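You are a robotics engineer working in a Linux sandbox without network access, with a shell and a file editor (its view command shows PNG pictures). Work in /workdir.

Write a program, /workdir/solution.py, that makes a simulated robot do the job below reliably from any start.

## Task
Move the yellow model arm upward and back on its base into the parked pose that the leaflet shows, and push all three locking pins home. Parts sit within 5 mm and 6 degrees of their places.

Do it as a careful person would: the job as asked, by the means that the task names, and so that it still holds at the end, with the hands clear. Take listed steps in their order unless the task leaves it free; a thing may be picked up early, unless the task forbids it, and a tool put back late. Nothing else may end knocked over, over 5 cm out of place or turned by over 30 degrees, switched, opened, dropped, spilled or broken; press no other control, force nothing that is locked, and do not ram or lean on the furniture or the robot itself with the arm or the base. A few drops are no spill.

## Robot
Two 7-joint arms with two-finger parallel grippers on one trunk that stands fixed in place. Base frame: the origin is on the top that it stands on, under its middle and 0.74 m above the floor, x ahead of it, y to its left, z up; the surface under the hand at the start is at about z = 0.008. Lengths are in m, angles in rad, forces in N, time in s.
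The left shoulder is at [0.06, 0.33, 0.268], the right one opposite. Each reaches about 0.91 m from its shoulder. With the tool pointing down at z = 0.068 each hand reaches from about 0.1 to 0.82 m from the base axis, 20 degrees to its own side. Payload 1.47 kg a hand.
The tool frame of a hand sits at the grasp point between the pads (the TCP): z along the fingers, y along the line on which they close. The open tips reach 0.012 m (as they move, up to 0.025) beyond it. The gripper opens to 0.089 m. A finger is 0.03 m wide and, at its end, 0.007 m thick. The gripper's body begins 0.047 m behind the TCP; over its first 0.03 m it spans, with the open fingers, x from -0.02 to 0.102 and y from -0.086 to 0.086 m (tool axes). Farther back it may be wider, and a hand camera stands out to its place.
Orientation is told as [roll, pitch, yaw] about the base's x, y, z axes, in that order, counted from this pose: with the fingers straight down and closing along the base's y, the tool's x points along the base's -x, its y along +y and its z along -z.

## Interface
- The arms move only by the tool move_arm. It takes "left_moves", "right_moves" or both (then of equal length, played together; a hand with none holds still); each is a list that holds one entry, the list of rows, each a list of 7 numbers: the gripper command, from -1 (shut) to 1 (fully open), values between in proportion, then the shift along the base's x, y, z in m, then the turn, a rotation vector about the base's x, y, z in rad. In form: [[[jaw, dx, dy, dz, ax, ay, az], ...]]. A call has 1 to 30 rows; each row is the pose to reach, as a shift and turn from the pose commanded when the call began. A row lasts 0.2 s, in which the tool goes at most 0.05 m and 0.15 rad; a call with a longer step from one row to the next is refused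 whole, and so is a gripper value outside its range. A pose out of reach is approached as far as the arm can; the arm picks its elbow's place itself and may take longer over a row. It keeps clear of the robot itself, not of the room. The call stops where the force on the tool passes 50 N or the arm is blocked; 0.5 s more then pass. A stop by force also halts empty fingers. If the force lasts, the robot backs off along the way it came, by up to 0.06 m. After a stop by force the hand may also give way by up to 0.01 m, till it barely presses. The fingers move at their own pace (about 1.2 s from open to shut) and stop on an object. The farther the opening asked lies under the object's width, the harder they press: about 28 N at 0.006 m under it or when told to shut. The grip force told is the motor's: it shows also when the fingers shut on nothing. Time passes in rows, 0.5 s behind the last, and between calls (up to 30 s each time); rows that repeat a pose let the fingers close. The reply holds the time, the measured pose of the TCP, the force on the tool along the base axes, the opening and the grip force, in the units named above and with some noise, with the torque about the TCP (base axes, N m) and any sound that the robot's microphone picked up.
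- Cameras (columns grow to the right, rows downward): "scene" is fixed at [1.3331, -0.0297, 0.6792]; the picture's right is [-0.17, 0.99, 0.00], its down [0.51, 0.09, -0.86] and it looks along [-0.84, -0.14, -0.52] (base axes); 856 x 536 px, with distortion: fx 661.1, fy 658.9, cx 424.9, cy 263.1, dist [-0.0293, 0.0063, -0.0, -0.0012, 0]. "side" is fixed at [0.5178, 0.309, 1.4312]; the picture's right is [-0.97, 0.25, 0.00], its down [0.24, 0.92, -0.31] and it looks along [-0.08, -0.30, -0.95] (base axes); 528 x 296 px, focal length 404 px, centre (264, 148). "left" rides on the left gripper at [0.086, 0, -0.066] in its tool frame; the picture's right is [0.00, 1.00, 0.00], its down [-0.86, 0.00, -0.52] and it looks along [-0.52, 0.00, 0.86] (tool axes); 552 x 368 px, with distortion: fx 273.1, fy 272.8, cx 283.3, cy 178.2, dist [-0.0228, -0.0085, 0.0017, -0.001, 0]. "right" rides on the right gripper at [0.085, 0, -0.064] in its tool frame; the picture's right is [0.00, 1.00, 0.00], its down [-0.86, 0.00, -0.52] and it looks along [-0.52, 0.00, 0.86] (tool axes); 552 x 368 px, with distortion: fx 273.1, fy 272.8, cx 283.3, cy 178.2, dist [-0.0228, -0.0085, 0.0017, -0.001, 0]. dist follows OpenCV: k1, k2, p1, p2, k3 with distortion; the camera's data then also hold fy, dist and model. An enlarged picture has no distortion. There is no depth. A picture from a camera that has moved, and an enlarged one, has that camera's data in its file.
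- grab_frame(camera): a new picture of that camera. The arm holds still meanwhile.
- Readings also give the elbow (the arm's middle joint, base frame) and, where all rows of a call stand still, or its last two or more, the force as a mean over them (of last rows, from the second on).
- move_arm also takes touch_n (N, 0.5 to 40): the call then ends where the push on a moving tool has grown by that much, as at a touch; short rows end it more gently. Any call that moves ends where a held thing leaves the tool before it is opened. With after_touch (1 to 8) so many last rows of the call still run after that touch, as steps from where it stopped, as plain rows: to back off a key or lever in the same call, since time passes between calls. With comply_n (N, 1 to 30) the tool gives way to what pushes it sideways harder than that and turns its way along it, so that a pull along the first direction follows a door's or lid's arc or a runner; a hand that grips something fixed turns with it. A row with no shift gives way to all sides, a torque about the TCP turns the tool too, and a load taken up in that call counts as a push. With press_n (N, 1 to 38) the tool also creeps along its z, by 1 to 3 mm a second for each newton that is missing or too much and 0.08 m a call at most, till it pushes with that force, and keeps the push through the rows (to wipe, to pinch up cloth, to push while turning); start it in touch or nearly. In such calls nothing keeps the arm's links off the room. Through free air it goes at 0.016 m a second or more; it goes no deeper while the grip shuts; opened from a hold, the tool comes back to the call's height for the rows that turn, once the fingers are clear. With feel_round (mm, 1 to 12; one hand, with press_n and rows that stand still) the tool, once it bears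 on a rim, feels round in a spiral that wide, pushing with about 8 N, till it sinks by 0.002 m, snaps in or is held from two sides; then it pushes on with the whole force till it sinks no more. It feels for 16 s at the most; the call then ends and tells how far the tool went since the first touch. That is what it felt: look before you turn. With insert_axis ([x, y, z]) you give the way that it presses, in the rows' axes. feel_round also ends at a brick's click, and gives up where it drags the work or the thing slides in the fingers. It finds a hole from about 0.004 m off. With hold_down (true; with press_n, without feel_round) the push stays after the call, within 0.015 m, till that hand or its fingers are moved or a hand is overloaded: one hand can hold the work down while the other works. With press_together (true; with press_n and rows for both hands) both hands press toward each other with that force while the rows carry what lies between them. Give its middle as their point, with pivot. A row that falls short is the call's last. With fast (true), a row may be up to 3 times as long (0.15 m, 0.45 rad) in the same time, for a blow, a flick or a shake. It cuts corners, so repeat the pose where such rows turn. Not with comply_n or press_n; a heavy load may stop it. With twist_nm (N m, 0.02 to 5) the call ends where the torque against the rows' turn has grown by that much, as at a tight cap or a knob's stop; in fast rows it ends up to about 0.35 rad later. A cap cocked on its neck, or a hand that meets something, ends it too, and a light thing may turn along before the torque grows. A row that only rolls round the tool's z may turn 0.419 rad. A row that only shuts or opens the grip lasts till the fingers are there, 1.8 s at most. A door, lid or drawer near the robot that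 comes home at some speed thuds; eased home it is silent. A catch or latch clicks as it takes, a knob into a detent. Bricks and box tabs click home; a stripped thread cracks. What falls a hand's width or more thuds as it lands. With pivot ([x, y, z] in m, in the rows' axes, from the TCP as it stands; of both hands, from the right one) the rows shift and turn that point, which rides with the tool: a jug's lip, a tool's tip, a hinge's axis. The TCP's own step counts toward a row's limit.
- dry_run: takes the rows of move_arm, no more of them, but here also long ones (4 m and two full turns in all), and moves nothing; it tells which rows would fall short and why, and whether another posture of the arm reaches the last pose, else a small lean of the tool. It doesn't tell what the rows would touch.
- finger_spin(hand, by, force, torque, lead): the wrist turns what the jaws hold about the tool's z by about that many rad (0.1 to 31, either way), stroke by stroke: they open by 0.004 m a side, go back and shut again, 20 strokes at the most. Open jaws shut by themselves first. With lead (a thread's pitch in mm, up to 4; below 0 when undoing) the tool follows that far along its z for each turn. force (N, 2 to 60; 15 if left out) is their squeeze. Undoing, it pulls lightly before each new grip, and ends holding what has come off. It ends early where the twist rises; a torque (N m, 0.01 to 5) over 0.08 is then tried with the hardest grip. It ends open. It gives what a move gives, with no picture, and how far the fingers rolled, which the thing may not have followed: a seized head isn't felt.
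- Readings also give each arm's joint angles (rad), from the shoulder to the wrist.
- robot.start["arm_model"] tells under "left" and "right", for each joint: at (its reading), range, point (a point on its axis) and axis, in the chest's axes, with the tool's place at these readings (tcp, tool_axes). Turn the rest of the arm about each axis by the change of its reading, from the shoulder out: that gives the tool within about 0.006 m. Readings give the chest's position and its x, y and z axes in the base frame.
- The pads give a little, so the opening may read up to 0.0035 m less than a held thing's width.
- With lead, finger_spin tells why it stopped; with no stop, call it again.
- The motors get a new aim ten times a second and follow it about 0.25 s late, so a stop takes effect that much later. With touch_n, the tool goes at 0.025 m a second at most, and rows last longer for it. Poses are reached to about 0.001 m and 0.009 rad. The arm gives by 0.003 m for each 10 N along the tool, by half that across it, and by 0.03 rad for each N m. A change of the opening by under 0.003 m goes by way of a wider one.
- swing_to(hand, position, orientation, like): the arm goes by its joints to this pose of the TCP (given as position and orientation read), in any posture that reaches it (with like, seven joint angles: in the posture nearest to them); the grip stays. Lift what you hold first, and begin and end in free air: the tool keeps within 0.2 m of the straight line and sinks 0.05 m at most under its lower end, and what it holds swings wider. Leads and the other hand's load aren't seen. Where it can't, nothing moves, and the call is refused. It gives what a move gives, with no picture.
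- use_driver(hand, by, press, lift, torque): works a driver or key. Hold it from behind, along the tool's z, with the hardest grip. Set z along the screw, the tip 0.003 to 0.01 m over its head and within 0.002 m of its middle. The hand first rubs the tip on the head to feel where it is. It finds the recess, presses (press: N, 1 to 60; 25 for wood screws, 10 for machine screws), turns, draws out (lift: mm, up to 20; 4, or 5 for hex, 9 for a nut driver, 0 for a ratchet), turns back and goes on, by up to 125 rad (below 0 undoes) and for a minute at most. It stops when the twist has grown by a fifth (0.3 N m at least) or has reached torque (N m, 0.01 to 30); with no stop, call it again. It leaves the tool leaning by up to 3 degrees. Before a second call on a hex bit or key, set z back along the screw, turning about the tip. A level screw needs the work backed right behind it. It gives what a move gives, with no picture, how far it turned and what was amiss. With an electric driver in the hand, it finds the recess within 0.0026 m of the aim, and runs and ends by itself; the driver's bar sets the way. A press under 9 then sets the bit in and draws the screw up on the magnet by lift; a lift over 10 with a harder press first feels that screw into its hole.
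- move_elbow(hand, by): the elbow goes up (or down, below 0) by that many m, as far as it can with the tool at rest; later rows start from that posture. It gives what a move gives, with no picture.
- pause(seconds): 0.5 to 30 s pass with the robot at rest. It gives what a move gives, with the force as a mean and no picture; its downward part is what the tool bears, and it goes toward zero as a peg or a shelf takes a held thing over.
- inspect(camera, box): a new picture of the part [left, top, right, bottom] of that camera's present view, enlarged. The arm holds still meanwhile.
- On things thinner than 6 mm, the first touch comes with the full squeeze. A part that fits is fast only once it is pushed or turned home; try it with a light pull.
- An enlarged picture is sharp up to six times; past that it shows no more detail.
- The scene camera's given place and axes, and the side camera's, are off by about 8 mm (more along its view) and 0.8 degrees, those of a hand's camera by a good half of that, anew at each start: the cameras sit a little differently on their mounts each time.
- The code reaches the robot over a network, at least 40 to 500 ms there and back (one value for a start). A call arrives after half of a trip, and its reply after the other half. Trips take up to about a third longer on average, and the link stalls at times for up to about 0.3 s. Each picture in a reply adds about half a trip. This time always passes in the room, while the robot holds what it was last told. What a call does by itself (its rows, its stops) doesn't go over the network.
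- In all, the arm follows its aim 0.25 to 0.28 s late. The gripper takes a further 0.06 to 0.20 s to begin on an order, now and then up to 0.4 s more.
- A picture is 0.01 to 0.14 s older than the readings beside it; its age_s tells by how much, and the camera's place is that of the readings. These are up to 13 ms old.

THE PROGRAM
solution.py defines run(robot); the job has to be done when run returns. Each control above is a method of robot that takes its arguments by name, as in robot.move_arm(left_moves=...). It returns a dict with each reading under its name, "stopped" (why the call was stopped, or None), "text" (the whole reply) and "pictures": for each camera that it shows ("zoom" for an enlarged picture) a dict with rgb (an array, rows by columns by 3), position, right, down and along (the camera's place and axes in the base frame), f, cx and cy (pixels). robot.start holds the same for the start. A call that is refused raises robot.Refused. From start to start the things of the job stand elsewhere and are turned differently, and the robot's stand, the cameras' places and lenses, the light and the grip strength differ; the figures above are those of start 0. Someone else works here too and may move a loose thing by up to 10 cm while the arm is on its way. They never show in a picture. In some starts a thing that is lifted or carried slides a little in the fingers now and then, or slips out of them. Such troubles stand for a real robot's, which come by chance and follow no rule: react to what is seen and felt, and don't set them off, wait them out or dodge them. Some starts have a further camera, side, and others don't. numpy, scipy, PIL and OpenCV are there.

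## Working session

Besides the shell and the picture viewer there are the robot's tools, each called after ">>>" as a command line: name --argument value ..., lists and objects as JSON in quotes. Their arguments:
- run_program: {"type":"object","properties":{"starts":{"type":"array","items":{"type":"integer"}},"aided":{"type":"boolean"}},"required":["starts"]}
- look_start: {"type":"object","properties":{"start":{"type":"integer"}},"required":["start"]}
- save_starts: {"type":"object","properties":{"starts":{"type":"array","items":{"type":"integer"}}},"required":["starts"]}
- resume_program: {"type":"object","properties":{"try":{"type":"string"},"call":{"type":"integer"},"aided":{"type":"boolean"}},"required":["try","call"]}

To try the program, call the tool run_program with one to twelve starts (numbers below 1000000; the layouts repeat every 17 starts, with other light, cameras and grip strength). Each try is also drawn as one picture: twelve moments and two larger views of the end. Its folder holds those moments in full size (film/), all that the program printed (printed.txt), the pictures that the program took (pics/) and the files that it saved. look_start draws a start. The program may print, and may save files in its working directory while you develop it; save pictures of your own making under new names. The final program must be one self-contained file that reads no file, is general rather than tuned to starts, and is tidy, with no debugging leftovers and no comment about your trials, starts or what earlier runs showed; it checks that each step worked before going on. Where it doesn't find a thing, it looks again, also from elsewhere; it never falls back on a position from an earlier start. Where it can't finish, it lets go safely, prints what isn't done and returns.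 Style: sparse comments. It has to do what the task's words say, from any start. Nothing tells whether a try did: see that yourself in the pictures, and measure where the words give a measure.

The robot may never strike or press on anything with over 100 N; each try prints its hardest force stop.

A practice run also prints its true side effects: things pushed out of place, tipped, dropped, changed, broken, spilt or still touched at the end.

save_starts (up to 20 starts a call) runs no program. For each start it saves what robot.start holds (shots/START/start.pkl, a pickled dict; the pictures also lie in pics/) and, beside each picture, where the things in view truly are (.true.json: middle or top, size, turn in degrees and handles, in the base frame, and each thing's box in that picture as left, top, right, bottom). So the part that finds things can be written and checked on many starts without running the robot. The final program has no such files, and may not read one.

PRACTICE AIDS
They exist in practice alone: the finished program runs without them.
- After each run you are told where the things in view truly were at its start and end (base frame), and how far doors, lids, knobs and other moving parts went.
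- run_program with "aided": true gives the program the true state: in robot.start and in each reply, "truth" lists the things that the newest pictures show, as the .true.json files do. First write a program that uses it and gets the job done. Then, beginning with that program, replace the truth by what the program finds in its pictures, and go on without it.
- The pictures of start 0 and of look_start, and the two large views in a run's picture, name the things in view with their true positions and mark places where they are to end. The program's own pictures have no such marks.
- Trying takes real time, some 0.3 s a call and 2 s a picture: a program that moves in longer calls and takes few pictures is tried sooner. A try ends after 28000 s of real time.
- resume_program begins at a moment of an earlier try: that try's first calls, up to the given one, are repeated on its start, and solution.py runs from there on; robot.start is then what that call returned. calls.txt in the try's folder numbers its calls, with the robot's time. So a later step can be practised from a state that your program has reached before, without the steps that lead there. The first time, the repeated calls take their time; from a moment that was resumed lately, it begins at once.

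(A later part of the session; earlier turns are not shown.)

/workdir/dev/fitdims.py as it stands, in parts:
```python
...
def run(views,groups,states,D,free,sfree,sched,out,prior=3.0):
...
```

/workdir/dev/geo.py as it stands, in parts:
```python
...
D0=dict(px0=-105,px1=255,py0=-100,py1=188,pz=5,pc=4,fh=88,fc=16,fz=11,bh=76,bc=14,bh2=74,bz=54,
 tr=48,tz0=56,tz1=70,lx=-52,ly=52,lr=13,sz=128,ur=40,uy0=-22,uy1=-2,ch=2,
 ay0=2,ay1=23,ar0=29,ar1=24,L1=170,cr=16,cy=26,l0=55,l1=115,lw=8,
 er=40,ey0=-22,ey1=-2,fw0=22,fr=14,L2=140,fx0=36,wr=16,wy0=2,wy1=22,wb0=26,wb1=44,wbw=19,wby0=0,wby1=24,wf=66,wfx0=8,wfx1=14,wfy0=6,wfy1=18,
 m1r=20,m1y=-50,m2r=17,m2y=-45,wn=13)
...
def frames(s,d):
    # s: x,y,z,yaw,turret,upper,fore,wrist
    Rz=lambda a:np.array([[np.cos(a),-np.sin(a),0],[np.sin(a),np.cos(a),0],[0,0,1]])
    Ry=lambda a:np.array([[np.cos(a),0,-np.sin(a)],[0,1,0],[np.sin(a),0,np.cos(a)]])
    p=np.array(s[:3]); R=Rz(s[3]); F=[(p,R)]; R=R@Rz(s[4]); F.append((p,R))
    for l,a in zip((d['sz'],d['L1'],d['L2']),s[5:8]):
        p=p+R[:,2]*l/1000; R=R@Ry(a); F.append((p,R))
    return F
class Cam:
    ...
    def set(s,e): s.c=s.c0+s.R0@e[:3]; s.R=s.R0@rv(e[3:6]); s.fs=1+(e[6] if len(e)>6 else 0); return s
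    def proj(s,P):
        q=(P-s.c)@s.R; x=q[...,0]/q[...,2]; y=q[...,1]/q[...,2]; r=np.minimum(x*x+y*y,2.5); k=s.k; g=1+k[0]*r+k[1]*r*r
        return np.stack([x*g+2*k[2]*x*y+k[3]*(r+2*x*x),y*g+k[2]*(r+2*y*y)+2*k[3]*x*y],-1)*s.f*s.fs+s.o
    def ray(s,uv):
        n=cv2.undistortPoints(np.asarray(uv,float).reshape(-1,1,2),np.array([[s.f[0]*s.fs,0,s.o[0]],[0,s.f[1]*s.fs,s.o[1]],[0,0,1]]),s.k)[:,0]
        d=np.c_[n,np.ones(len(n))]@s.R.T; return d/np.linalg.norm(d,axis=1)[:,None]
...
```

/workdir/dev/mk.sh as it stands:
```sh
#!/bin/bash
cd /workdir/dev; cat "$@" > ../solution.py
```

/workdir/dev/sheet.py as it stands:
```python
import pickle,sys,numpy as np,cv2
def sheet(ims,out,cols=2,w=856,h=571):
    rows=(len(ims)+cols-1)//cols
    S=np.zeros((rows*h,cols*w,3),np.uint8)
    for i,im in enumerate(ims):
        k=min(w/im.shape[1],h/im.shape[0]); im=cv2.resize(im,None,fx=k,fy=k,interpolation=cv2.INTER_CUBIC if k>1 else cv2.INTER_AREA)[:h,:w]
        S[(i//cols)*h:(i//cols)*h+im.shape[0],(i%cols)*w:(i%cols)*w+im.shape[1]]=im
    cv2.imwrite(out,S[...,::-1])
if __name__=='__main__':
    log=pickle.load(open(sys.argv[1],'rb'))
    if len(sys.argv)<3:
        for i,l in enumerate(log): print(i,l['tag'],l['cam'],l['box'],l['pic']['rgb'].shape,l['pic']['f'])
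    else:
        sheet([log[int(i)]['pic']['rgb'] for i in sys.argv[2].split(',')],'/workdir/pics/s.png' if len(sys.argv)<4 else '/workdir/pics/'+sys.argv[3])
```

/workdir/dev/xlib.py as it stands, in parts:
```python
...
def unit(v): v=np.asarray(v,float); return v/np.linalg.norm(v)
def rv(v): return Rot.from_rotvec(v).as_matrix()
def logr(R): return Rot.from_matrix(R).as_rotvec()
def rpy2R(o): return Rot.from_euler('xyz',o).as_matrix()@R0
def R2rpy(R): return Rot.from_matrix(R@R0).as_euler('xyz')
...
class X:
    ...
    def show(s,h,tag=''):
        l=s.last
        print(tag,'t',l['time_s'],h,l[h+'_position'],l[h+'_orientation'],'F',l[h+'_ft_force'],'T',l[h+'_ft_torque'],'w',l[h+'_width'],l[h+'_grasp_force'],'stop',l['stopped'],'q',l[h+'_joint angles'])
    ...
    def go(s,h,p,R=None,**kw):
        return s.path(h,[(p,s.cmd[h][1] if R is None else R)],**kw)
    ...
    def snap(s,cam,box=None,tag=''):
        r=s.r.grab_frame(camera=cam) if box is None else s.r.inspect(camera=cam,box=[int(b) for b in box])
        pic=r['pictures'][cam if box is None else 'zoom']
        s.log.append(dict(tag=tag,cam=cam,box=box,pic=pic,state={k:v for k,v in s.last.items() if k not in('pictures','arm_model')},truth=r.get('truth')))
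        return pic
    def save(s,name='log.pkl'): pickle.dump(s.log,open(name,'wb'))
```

View /workdir/pics/s.png

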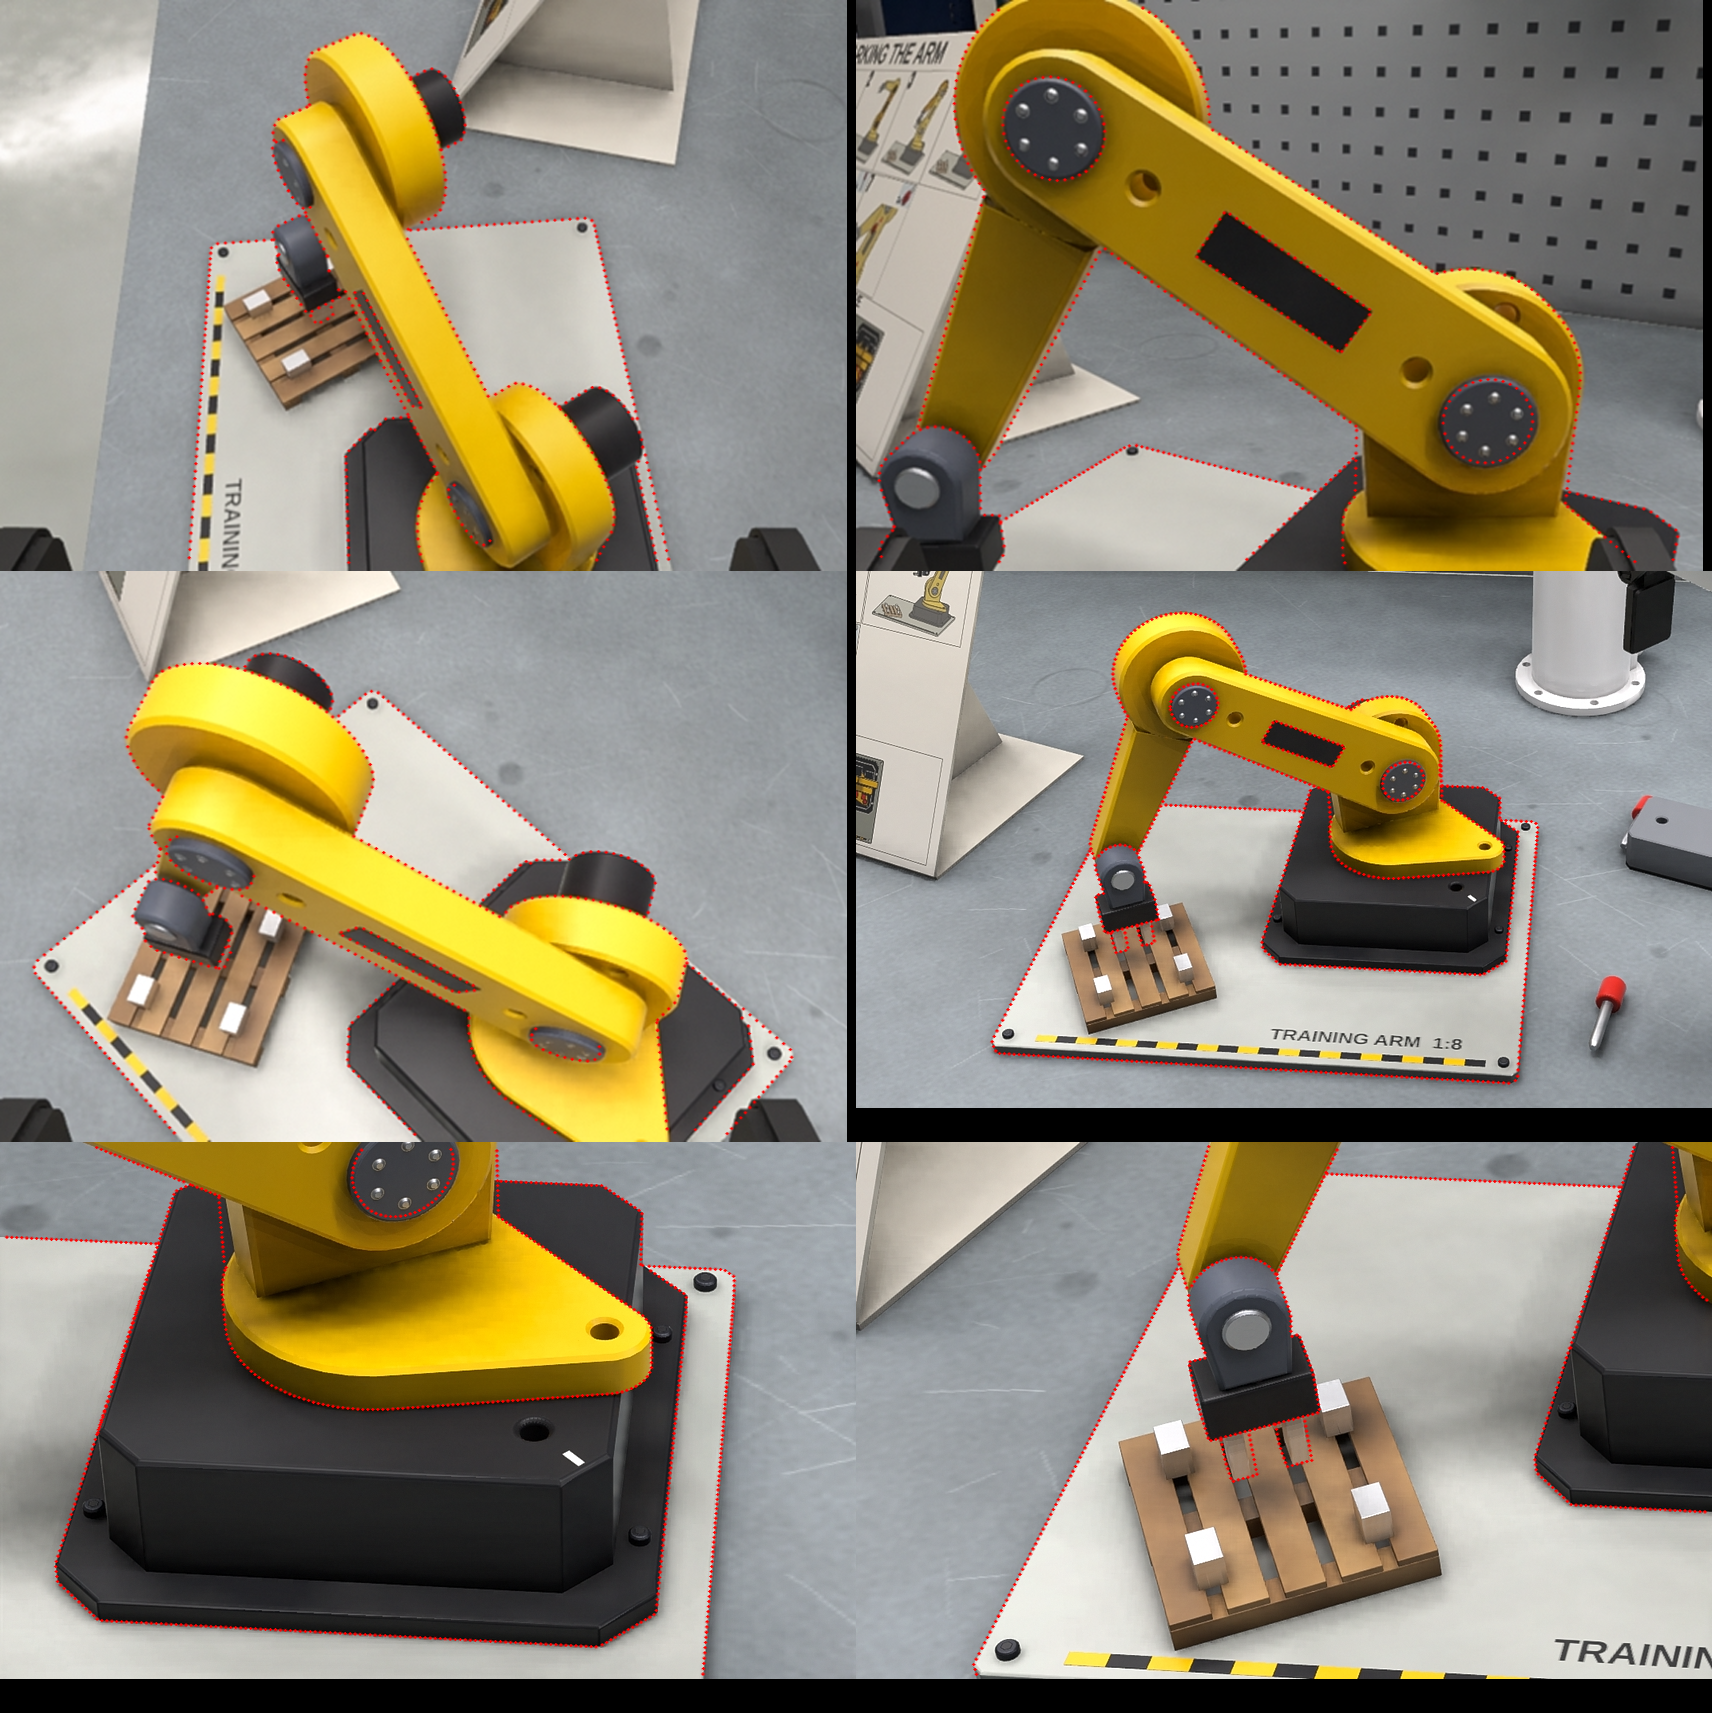

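```bash
cd /workdir/dev; cat > holes.py <<'EOF'
from fitdims import *
log=pickle.load(open('../runs/004_start5/log.pkl','rb'))
d,G,St=pickle.load(open('fit1.pkl','rb'))
D1=dict(D0); D1.update(px0=-105,px1=255,py0=-99,py1=185,pz=8,pc=4,fh=90,fc=16,fz=15,bh=76,bh2=76,bc=14,bz=56,tr=48,tz0=57,tz1=72,lx=-53,ly=53,lr=13,ur=42,uy0=-26,uy1=-2,ch=2,ay0=0,ay1=24,ar0=30,ar1=23,cr=15,cy=28,l0=56,l1=114,lw=9,er=42,ey0=-26,ey1=-2,fw0=21,fr=14,wr=15,wy0=0.5,wy1=23.5,wb0=24,wb1=42,wbw=19,wby0=0,wby1=24,wf=66,wfx0=5.5,wfx1=13.5,m1r=21,m1y=-60,m2r=17,m2y=-52,wn=12)
if __name__=='__main__':
  views=[(log[i]['pic'],'l5','a') for i in (8,9,10,11,12,13,15,16,18,19,20,21)]+[(log[i]['pic'],'s5','a') for i in (2,3,4,5,6)]
  hs=np.r_[[.004]*3,[.008]*3,1e-6]
  groups={'l5':(G['l5'],hs),'s5':(G['s5'],hs*2)}
  sf={'a':np.r_[.003,.003,.003,[.02]*5]}
  d,G,St,ims=run(views,groups,St,D1,[],sf,[3,3,2],None)
  F=frames(St['a'],d)
  def rectv(i,g,k,c0,ax,ay,w=.024,S=20000):
    c=Cam(log[i]['pic']).set(G[g]); p,R=F[k]; n=int(w*S); X,Y=np.meshgrid((np.arange(n)-n/2)/S,(np.arange(n)-n/2)/S)
    P=(np.array(c0)/1000+X[...,None]*np.array(ax)+Y[...,None]*np.array(ay))@R.T+p; uv=c.proj(P).astype('f')
    im=cv2.remap(c.pic['rgb'],uv[...,0],uv[...,1],cv2.INTER_CUBIC)
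    if i==5 and k==0: im=np.clip(im*2.5,0,255).astype('u1')
    for r in (4,6): cv2.circle(im,(n//2,n//2),int(r*S/1000),(0,255,255),1,cv2.LINE_AA)
    return im
  s,c=np.sin(np.radians(18)),np.cos(np.radians(18))
  ims=[rectv(3,'s5',2,[0,24,139],[-1,0,0],[0,0,-1]),rectv(4,'s5',2,[0,24,31],[-1,0,0],[0,0,-1]),rectv(4,'s5',1,[-31*s,-2,128+31*c],[-1,0,0],[0,0,-1]),
   rectv(16,'l5',2,[0,24,139],[-1,0,0],[0,0,-1]),rectv(16,'l5',2,[0,24,31],[-1,0,0],[0,0,-1]),rectv(19,'l5',1,[-31*s,-2,128+31*c],[-1,0,0],[0,0,-1]),
   rectv(5,'s5',1,[-53,53,72],[1,0,0],[0,-1,0]),rectv(5,'s5',0,[-53,53,56],[1,0,0],[0,-1,0]),rectv(8,'l5',1,[-53,53,72],[1,0,0],[0,-1,0])]
  sheet(ims,'../pics/s.png',3,480,480)
  c=Cam(log[14]['pic']).set(G['s5'])
  def onz(uv,z=0):
    r=c.ray([uv])[0]; P=c.c+r*(z-c.c[2])/r[2]; return P.round(3),(F[0][1].T@(P-F[0][0])).round(3)
  print('pegboard foot',onz((200,155)),onz((600,163)),'front edge',onz((0,432)),onz((300,447)),'right edge',onz((730,172)),onz((790,280)))
  print('leaflet',onz((150,312)),onz((222,252)),'notes',onz((720,222)),onz((650,222)),onz((615,177)))
EOF
python3 holes.py
python3 - <<'EOF'
import cv2
im=cv2.imread('/workdir/pics/leaf_full.png')
a=im[1690:2350,500:1260]; b=im[1750:2350,2120:2880]; c=im[990:1650,100:860]; d=im[1090:1660,1690:2450]
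import numpy as np
S=np.zeros((1320,1520,3),'u1'); S[:660,:760]=a; S[:600,760:]=b; S[660:,:760]=c; S[660:660+570,760:]=d
cv2.imwrite('/workdir/pics/s2.png',S)
EOF
```

```text
3 7282 0.406 0.262
3 7267 0.264 0.263
2 7167 0.25 0.248
{}
l5 [ 7.4 -0.1 -5.7 -4.  -1.   2.7 -0. ]
s5 [ -2.9   0.8 -12.5  -7.6  -2.7   4.4  -0. ]
a [ 395.5 -183.3   -0.5] [-45.08  27.83 -54.91 -97.97 -26.62]
pegboard foot (array([ 0.34 , -0.928,  0.   ]), array([ 0.488, -0.566,  0.001])) (array([-0.307, -0.313,  0.   ]), array([-0.404, -0.589,  0.001])) front edge (array([ 0.907, -0.333,  0.   ]), array([0.467, 0.256, 0.001])) (array([ 0.622, -0.058, -0.   ]), array([0.071, 0.248, 0.001])) right edge (array([-0.485, -0.103,  0.   ]), array([-0.678, -0.567,  0.001])) (array([-0.197,  0.173,  0.   ]), array([-0.671, -0.168,  0.001]))
leaflet (array([ 0.655, -0.449,  0.   ]), array([ 0.371, -0.004,  0.001])) (array([ 0.487, -0.532,  0.   ]), array([ 0.312, -0.181,  0.001])) notes (array([-0.279, -0.006,  0.   ]), array([-0.602, -0.352,  0.001])) (array([-0.177, -0.094,  0.   ]), array([-0.468, -0.342,  0.001])) (array([-0.278, -0.251,  0.   ]), array([-0.428, -0.524,  0.001]))
```

View /workdir/pics/s.png

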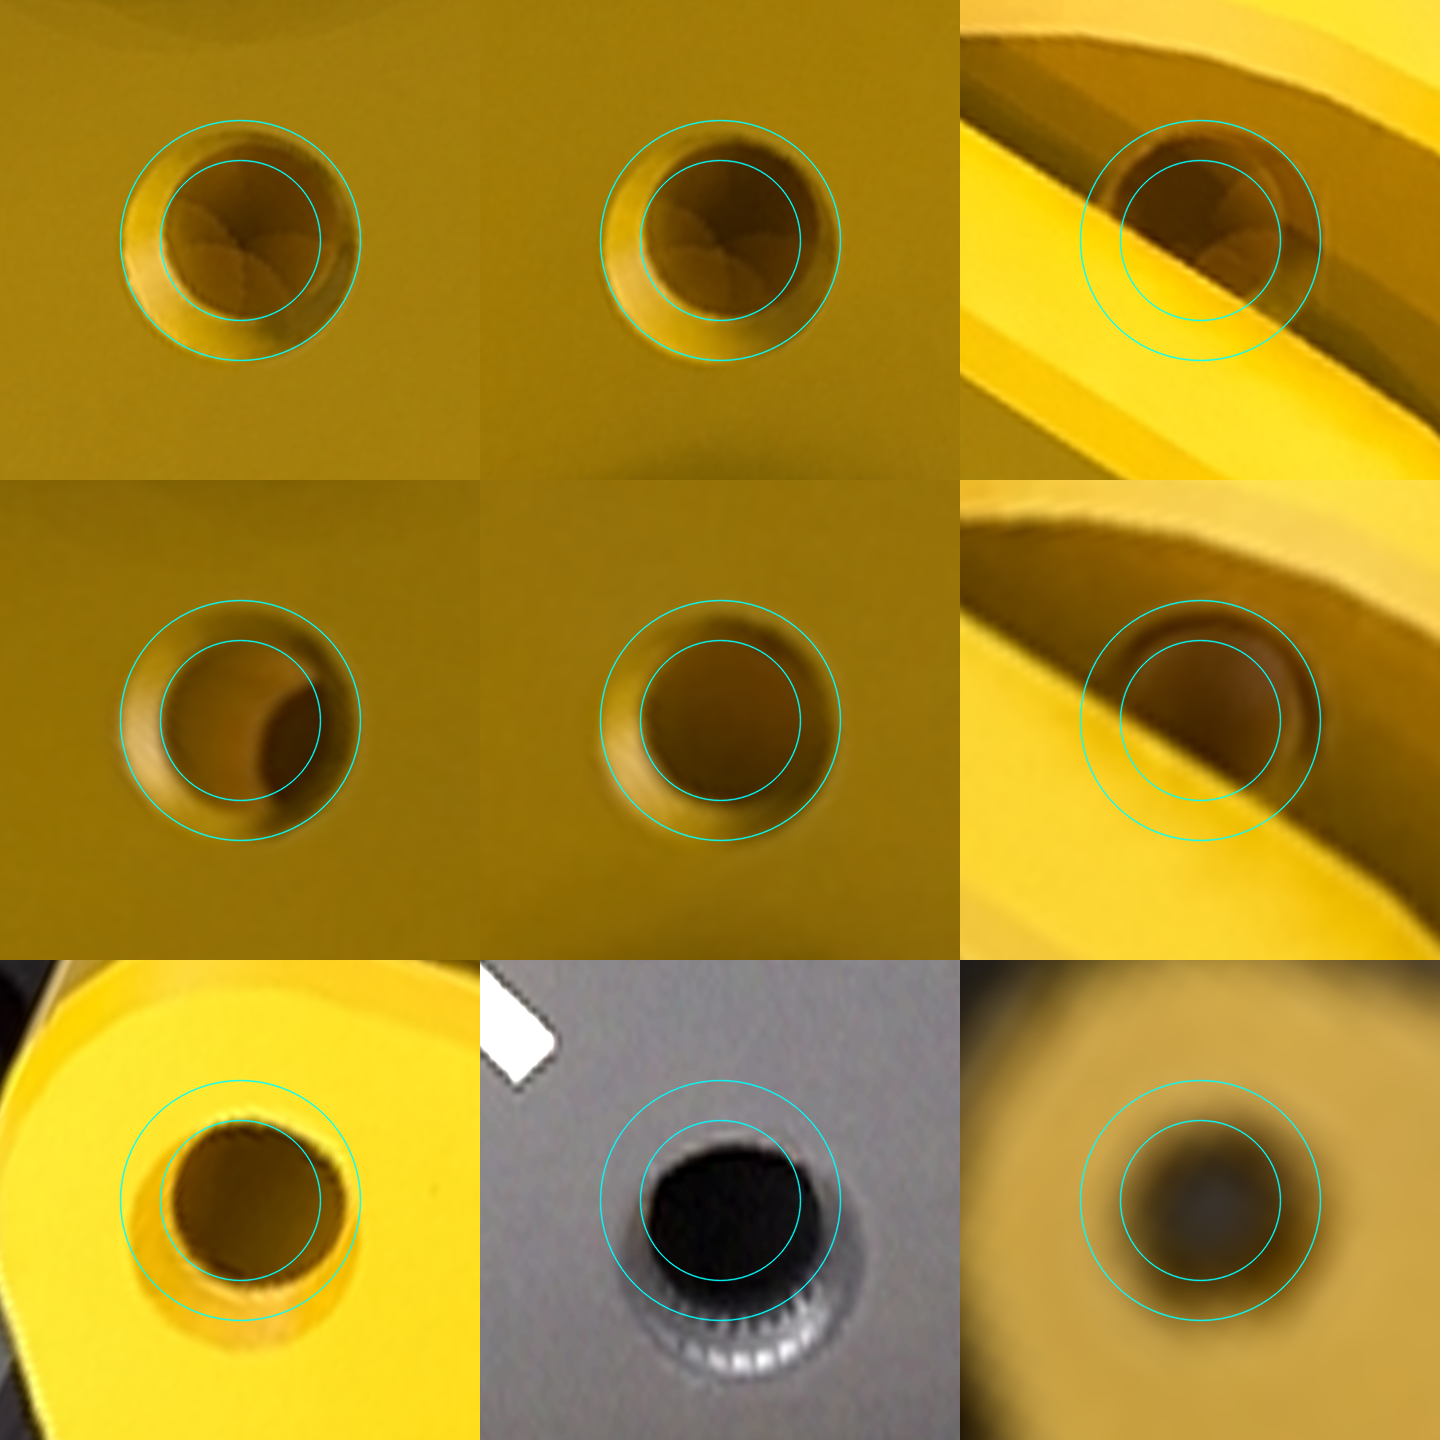

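View /workdir/pics/s2.png

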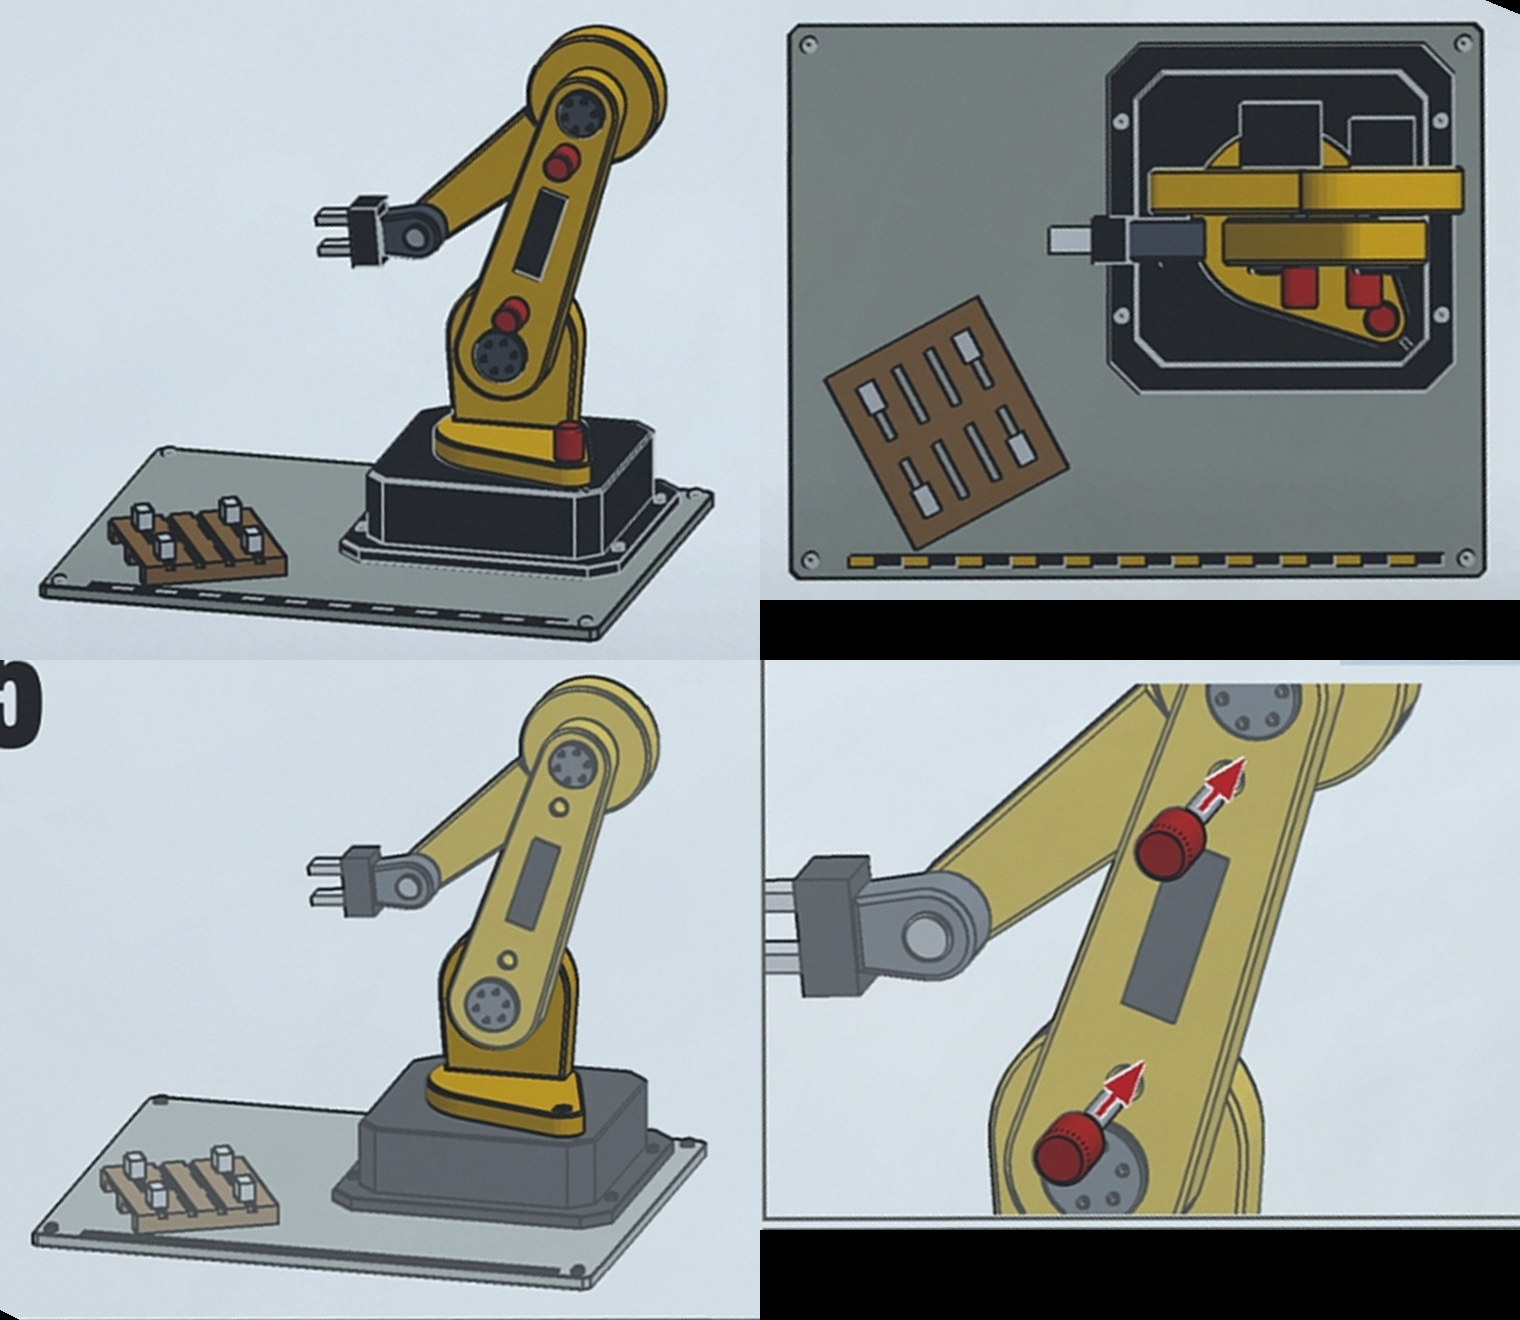

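```bash
cd /workdir/dev; cat > kin.py <<'EOF'
import numpy as np,pickle
from xlib import *
def skew(a): return np.array([[0,-a[2],a[1]],[a[2],0,-a[0]],[-a[1],a[0],0]])
class Kin:
    def __init__(s,st,h):
        m=st['arm_model'][h]; C=np.array(st['chest axes']).T; c=np.array(st['chest position'])
        s.q0=np.array(m['at']); s.lim=np.array(m['range']); s.P=np.array(m['point'])@C.T+c; s.A=np.array([unit(C@a) for a in m['axis']])
        s.t=C@m['tcp']+c; s.T=C@np.array(m['tool_axes']).T; s.K=np.array([skew(a) for a in s.A]); s.K2=s.K@s.K
    def fk(s,q):
        d=q-s.q0; E=np.eye(3)+np.sin(d)[:,None,None]*s.K+(1-np.cos(d))[:,None,None]*s.K2
        R=np.eye(3); t=np.zeros(3); P=np.zeros((7,3)); A=np.zeros((7,3)); Fs=[]
        for i in range(7):
            P[i]=R@s.P[i]+t; A[i]=R@s.A[i]; R=R@E[i]; t=P[i]-R@s.P[i]; Fs.append((R,t))
        p=R@s.t+t; return p,R@s.T,P,A
    def jac(s,q):
        p,R,P,A=s.fk(q); return p,R,np.vstack([np.cross(A,p-P).T,A.T])
    def track(s,q,p1,R1,n=40):
        p0,R0_,_,_=s.fk(q); w=logr(R1@R0_.T)
        for k in range(1,n+1):
            for it in range(3):
                p,R,J=s.jac(q); e=np.r_[p0+(p1-p0)*k/n-p,logr(rv(w*k/n)@R0_@R.T)]
                q=q+J.T@np.linalg.solve(J@J.T+1e-5*np.eye(6),e)
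        return q
if __name__=='__main__':
    st=pickle.load(open('../shots/5/start.pkl','rb')); K=Kin(st,'left'); np.set_printoptions(precision=3,suppress=True,linewidth=150)
    log=pickle.load(open('../runs/004_start5/log.pkl','rb')); q=K.q0
    for i in (8,10,12,15,18,20):
        s=log[i]['state']; qq=np.array(s['left_joint angles']); p,R,P,A=K.fk(qq); R1=rpy2R(s['left_orientation'])
        print('fk err',(p-s['left_position'])*1000,logr(R@R1.T),'elbow',P[3]-s['left_elbow'])
        print('  pred',K.track(q,np.array(s['left_position']),R1),'\n  real',qq); q=qq
        pic=log[i]['pic']; print('  mount',(R1.T@(pic['position']-s['left_position']))*1000,R1.T@pic['along'],R1.T@pic['right'])
    for h in ('left','right'):
        K=Kin(st,h); p,R,P,A=K.fk(np.zeros(7)); print(p,R,P,A,sep='\n')
    for s in range(17):
        st=pickle.load(open(f'../shots/{s}/start.pkl','rb')); print(s,np.array(st['left_joint angles']),np.array(st['right_joint angles']),st['right_elbow'],st['left_orientation'],st['right_orientation'])
EOF
python3 kin.py
```

```text
fk err [-0.081 -0.016 -0.3  ] [ 0.001 -0.    -0.   ] elbow [ 0.    -0.    -0.002]
  pred [ 0.553 -0.541  0.521  2.567  0.917  0.008 -0.626] 
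  real [ 0.55  -0.541  0.524  2.567  0.918  0.009 -0.627]
  mount [ 85.757  -0.245 -66.074] [-0.518 -0.002  0.855] [-0.     1.     0.002]
fk err [ 0.056  0.195 -0.072] [-0.    -0.001  0.001] elbow [-0.001  0.     0.001]
  pred [ 1.912 -0.951 -1.177  2.573  0.581  0.038 -1.509] 
  real [ 1.906 -0.934 -1.162  2.564  0.67   0.047 -1.58 ]
  mount [ 85.894   0.061 -66.187] [-0.518 -0.001  0.855] [0.    1.    0.001]
fk err [ 0.356 -0.172  0.399] [-0.002 -0.001  0.001] elbow [-0.001 -0.002 -0.   ]
  pred [ 2.327 -1.163 -1.72   1.923  0.383  0.823 -1.792] 
  real [ 2.327 -1.168 -1.717  1.923  0.377  0.82  -1.789]
  mount [ 85.942  -0.106 -66.418] [-0.517 -0.001  0.856] [0.001 1.    0.002]
fk err [-0.48  -0.091 -0.128] [ 0.001  0.    -0.   ] elbow [-0.     0.002  0.001]
  pred [ 2.369 -1.578 -1.837  1.834  0.395  0.906 -2.073] 
  real [ 2.37  -1.573 -1.84   1.836  0.401  0.906 -2.077]
  mount [ 86.048   0.206 -66.471] [-0.518 -0.002  0.855] [0.    1.    0.002]
fk err [-0.096 -0.191 -0.003] [ 0.001  0.    -0.001] elbow [-0.001  0.001 -0.001]
  pred [ 2.013 -1.869 -1.701  2.601  0.587 -0.112 -2.432] 
  real [ 2.014 -1.868 -1.702  2.602  0.579 -0.112 -2.424]
  mount [ 86.003  -0.246 -66.27 ] [-0.519 -0.     0.855] [-0.  1.  0.]
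fk err [0.621 0.048 0.353] [-0.    -0.001  0.001] elbow [-0.     0.001 -0.003]
  pred [ 2.069 -0.279 -1.348  1.987  0.633  0.725 -1.301] 
  real [ 2.059 -0.264 -1.346  1.984  0.654  0.733 -1.314]
  mount [ 85.851  -0.131 -65.903] [-0.518 -0.001  0.855] [0.001 1.    0.001]
[-0.041  0.33   1.15 ]
[[-1.  0. -0.]
 [-0. -1.  0.]
 [-0.  0.  1.]]
[[ 0.06   0.33   0.268]
 [ 0.06   0.33   0.268]
 [ 0.06   0.33   0.561]
 [ 0.113  0.33   0.561]
 [ 0.035  0.33   0.903]
 [ 0.035  0.33   0.903]
 [-0.041  0.33   1.   ]]
[[ 0.  0. -1.]
 [-0.  1.  0.]
 [ 0. -0. -1.]
 [-0.  1.  0.]
 [ 0.  0. -1.]
 [-0.  1. -0.]
 [ 0. -0. -1.]]
[-0.041 -0.33   1.15 ]
[[-1. -0. -0.]
 [ 0. -1.  0.]
 [-0.  0.  1.]]
[[ 0.06  -0.33   0.268]
 [ 0.06  -0.33   0.268]
 [ 0.06  -0.33   0.561]
 [ 0.113 -0.33   0.561]
 [ 0.035 -0.33   0.903]
 [ 0.035 -0.33   0.903]
 [-0.041 -0.33   1.   ]]
[[ 0.  0.  1.]
 [-0.  1.  0.]
 [-0.  0.  1.]
 [ 0.  1.  0.]
 [-0.  0.  1.]
 [ 0.  1. -0.]
 [-0.  0.  1.]]
0 [ 0.822 -0.278 -0.162  2.089 -0.045  1.326 -2.464] [ 1.091 -0.688 -0.627  2.22  -0.382  1.513 -2.538] [0.0148, -0.4791, 0.5201] [0.0, 0.0, 0.0] [0.0, 0.0, 0.0]
1 [ 0.785 -0.257 -0.12   2.096 -0.031  1.3   -2.466] [ 1.049 -0.688 -0.412  2.201 -0.257  1.587 -2.423] [0.0033, -0.4717, 0.5257] [0.0, 0.0, 0.0] [0.0, 0.0, 0.0]
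2 [ 1.105 -0.707 -0.449  2.215 -0.286  1.583 -2.391] [-0.29   0.353  0.719  1.58  -0.239  1.299 -2.676] [0.2012, -0.335, 0.5278] [0.0, 0.0, 0.0] [0.0, -0.003, -0.002]
3 [ 0.51  -0.101  0.003  2.011  0.     1.23  -2.627] [ 1.066 -0.513 -0.403  2.086 -0.194  1.536 -2.424] [0.0281, -0.4289, 0.5472] [0.0, 0.0, 0.0] [0.0, 0.0, 0.0]
4 [ 0.764 -0.599 -0.405  2.131 -0.223  1.571 -2.717] [ 0.724 -0.215 -0.047  2.066 -0.01   1.29  -2.459] [0.0547, -0.34, 0.5647] [0.0, 0.0, 0.0] [0.0, 0.0, 0.0]
5 [ 0.852 -0.276 -0.183  2.035 -0.051  1.377 -2.457] [ 1.571 -0.627 -1.004  2.028 -0.52   1.496 -2.431] [0.1037, -0.481, 0.5238] [0.0, 0.0, 0.0] [0.0, 0.0, 0.0]
6 [ 0.735 -0.314  0.082  1.955  0.026  1.499 -2.33 ] [-1.098 -0.363  0.782  2.182  0.267  1.236  2.702] [0.0615, -0.2527, 0.5547] [0.0, 0.0, 0.0] [0.0, 0.0, 0.0]
7 [ 0.929 -0.351 -0.272  2.059 -0.094  1.421 -2.456] [ 1.34  -0.583 -0.998  2.175 -0.496  1.34  -2.59 ] [0.0698, -0.4763, 0.5254] [0.0, 0.0, 0.0] [0.0, 0.0, 0.0]
8 [ 1.415 -0.881 -0.717  2.087 -0.543  1.763 -2.346] [ 0.923 -0.309 -0.257  2.072 -0.079  1.37  -2.447] [0.044, -0.3716, 0.5632] [0.0, 0.0, 0.0] [0.001, 0.0, 0.0]
9 [ 1.267 -0.463 -0.778  2.246 -0.337  1.255 -2.491] [ 1.157 -0.347 -0.67   2.183 -0.225  1.244 -2.552] [0.0676, -0.3984, 0.5588] [0.0, 0.0, 0.0] [0.0, 0.0, 0.0]
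10 [ 1.564 -0.799 -0.932  2.232 -0.616  1.478 -2.265] [ 0.726 -0.229 -0.054  2.04  -0.012  1.33  -2.466] [0.051, -0.3424, 0.5663] [0.0, 0.0, 0.0] [0.0, 0.0, 0.0]
11 [ 0.878 -0.286 -0.426  2.166 -0.124  1.239 -2.634] [ 1.021 -0.482 -0.38   2.18  -0.175  1.415 -2.433] [0.0313, -0.4208, 0.55] [0.0, 0.0, 0.0] [0.0, 0.0, 0.0]
12 [ 0.571 -0.192  0.106  1.974  0.021  1.36  -2.471] [ 1.47  -0.768 -1.051  2.133 -0.651  1.478 -2.501] [0.0856, -0.5201, 0.4984] [0.0, 0.0, 0.0] [0.0, 0.0, 0.0]
13 [ 0.642 -0.136  0.075  1.911  0.01   1.367 -2.428] [ 1.084 -0.721 -0.613  2.203 -0.389  1.562 -2.539] [0.0115, -0.4865, 0.5187] [0.0, 0.0, 0.0] [0.0, 0.0, 0.0]
14 [-1.73  -0.312  0.534  2.128  0.164  1.288  1.878] [ 0.539  0.164  0.173  1.504 -0.028  1.477 -2.429] [0.1384, -0.2716, 0.5477] [0.0, 0.0, 0.0] [0.0, 0.0, 0.0]
15 [ 1.218 -0.602 -0.742  2.272 -0.401  1.356 -2.48 ] [ 1.014 -0.412 -0.351  2.04  -0.138  1.492 -2.44 ] [0.0362, -0.4009, 0.557] [0.0, 0.0, 0.0] [0.0, 0.0, 0.0]
16 [ 0.848 -0.284 -0.185  2.058 -0.052  1.363 -2.459] [ 1.124 -0.522 -0.682  2.288 -0.333  1.29  -2.534] [0.0408, -0.446, 0.5424] [0.0, 0.0, 0.0] [0.0, 0.0, 0.0]
```

```bash
cd /workdir/dev; sed -n '1,/^if __name__/p' kin.py | grep -v '^from xlib\|^if __name__' > kin_.py; cat > e3.py <<'EOF'
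def run(robot):
    x=X(robot); K=Kin(robot.start,'right')
    sc=robot.start['pictures']['scene']
    def px(P):
        q=np.array(P)-sc['position']; return np.array([q@sc['right'],q@sc['down']])/(q@sc['along'])*sc['f']+[sc['cx'],sc['cy']]
    pins=[t for t in robot.start['truth'] if t['name']=='locking pin']
    for t in pins:
        u=px(t['centre']); x.snap('scene',[u[0]-70,u[1]-44,u[0]+70,u[1]+44],'pin')
    q=np.array([-0.35,0.1,0,1.35,0,1.69,2.8]); 
    if K.q0[6]<0: q[6]=-2.8
    p,R,_,_=K.fk(q); print(p,R2rpy(R))
    x.go('right',x.cmd['right'][0]+[0,0,.08]); x.show('right')
    x.last=robot.swing_to(hand='right',position=list(p),orientation=list(R2rpy(R)),like=list(q)); print(x.last['text'])
    for t in pins:
        u=px(t['centre']); x.snap('scene',[u[0]-70,u[1]-44,u[0]+70,u[1]+44],'pin')
    print([t for t in robot.grab_frame(camera='scene')['truth'] if t['name']=='locking pin'])
    x.save()
EOF
./mk.sh xlib.py kin_.py e3.py
```

```text
(no output)
```

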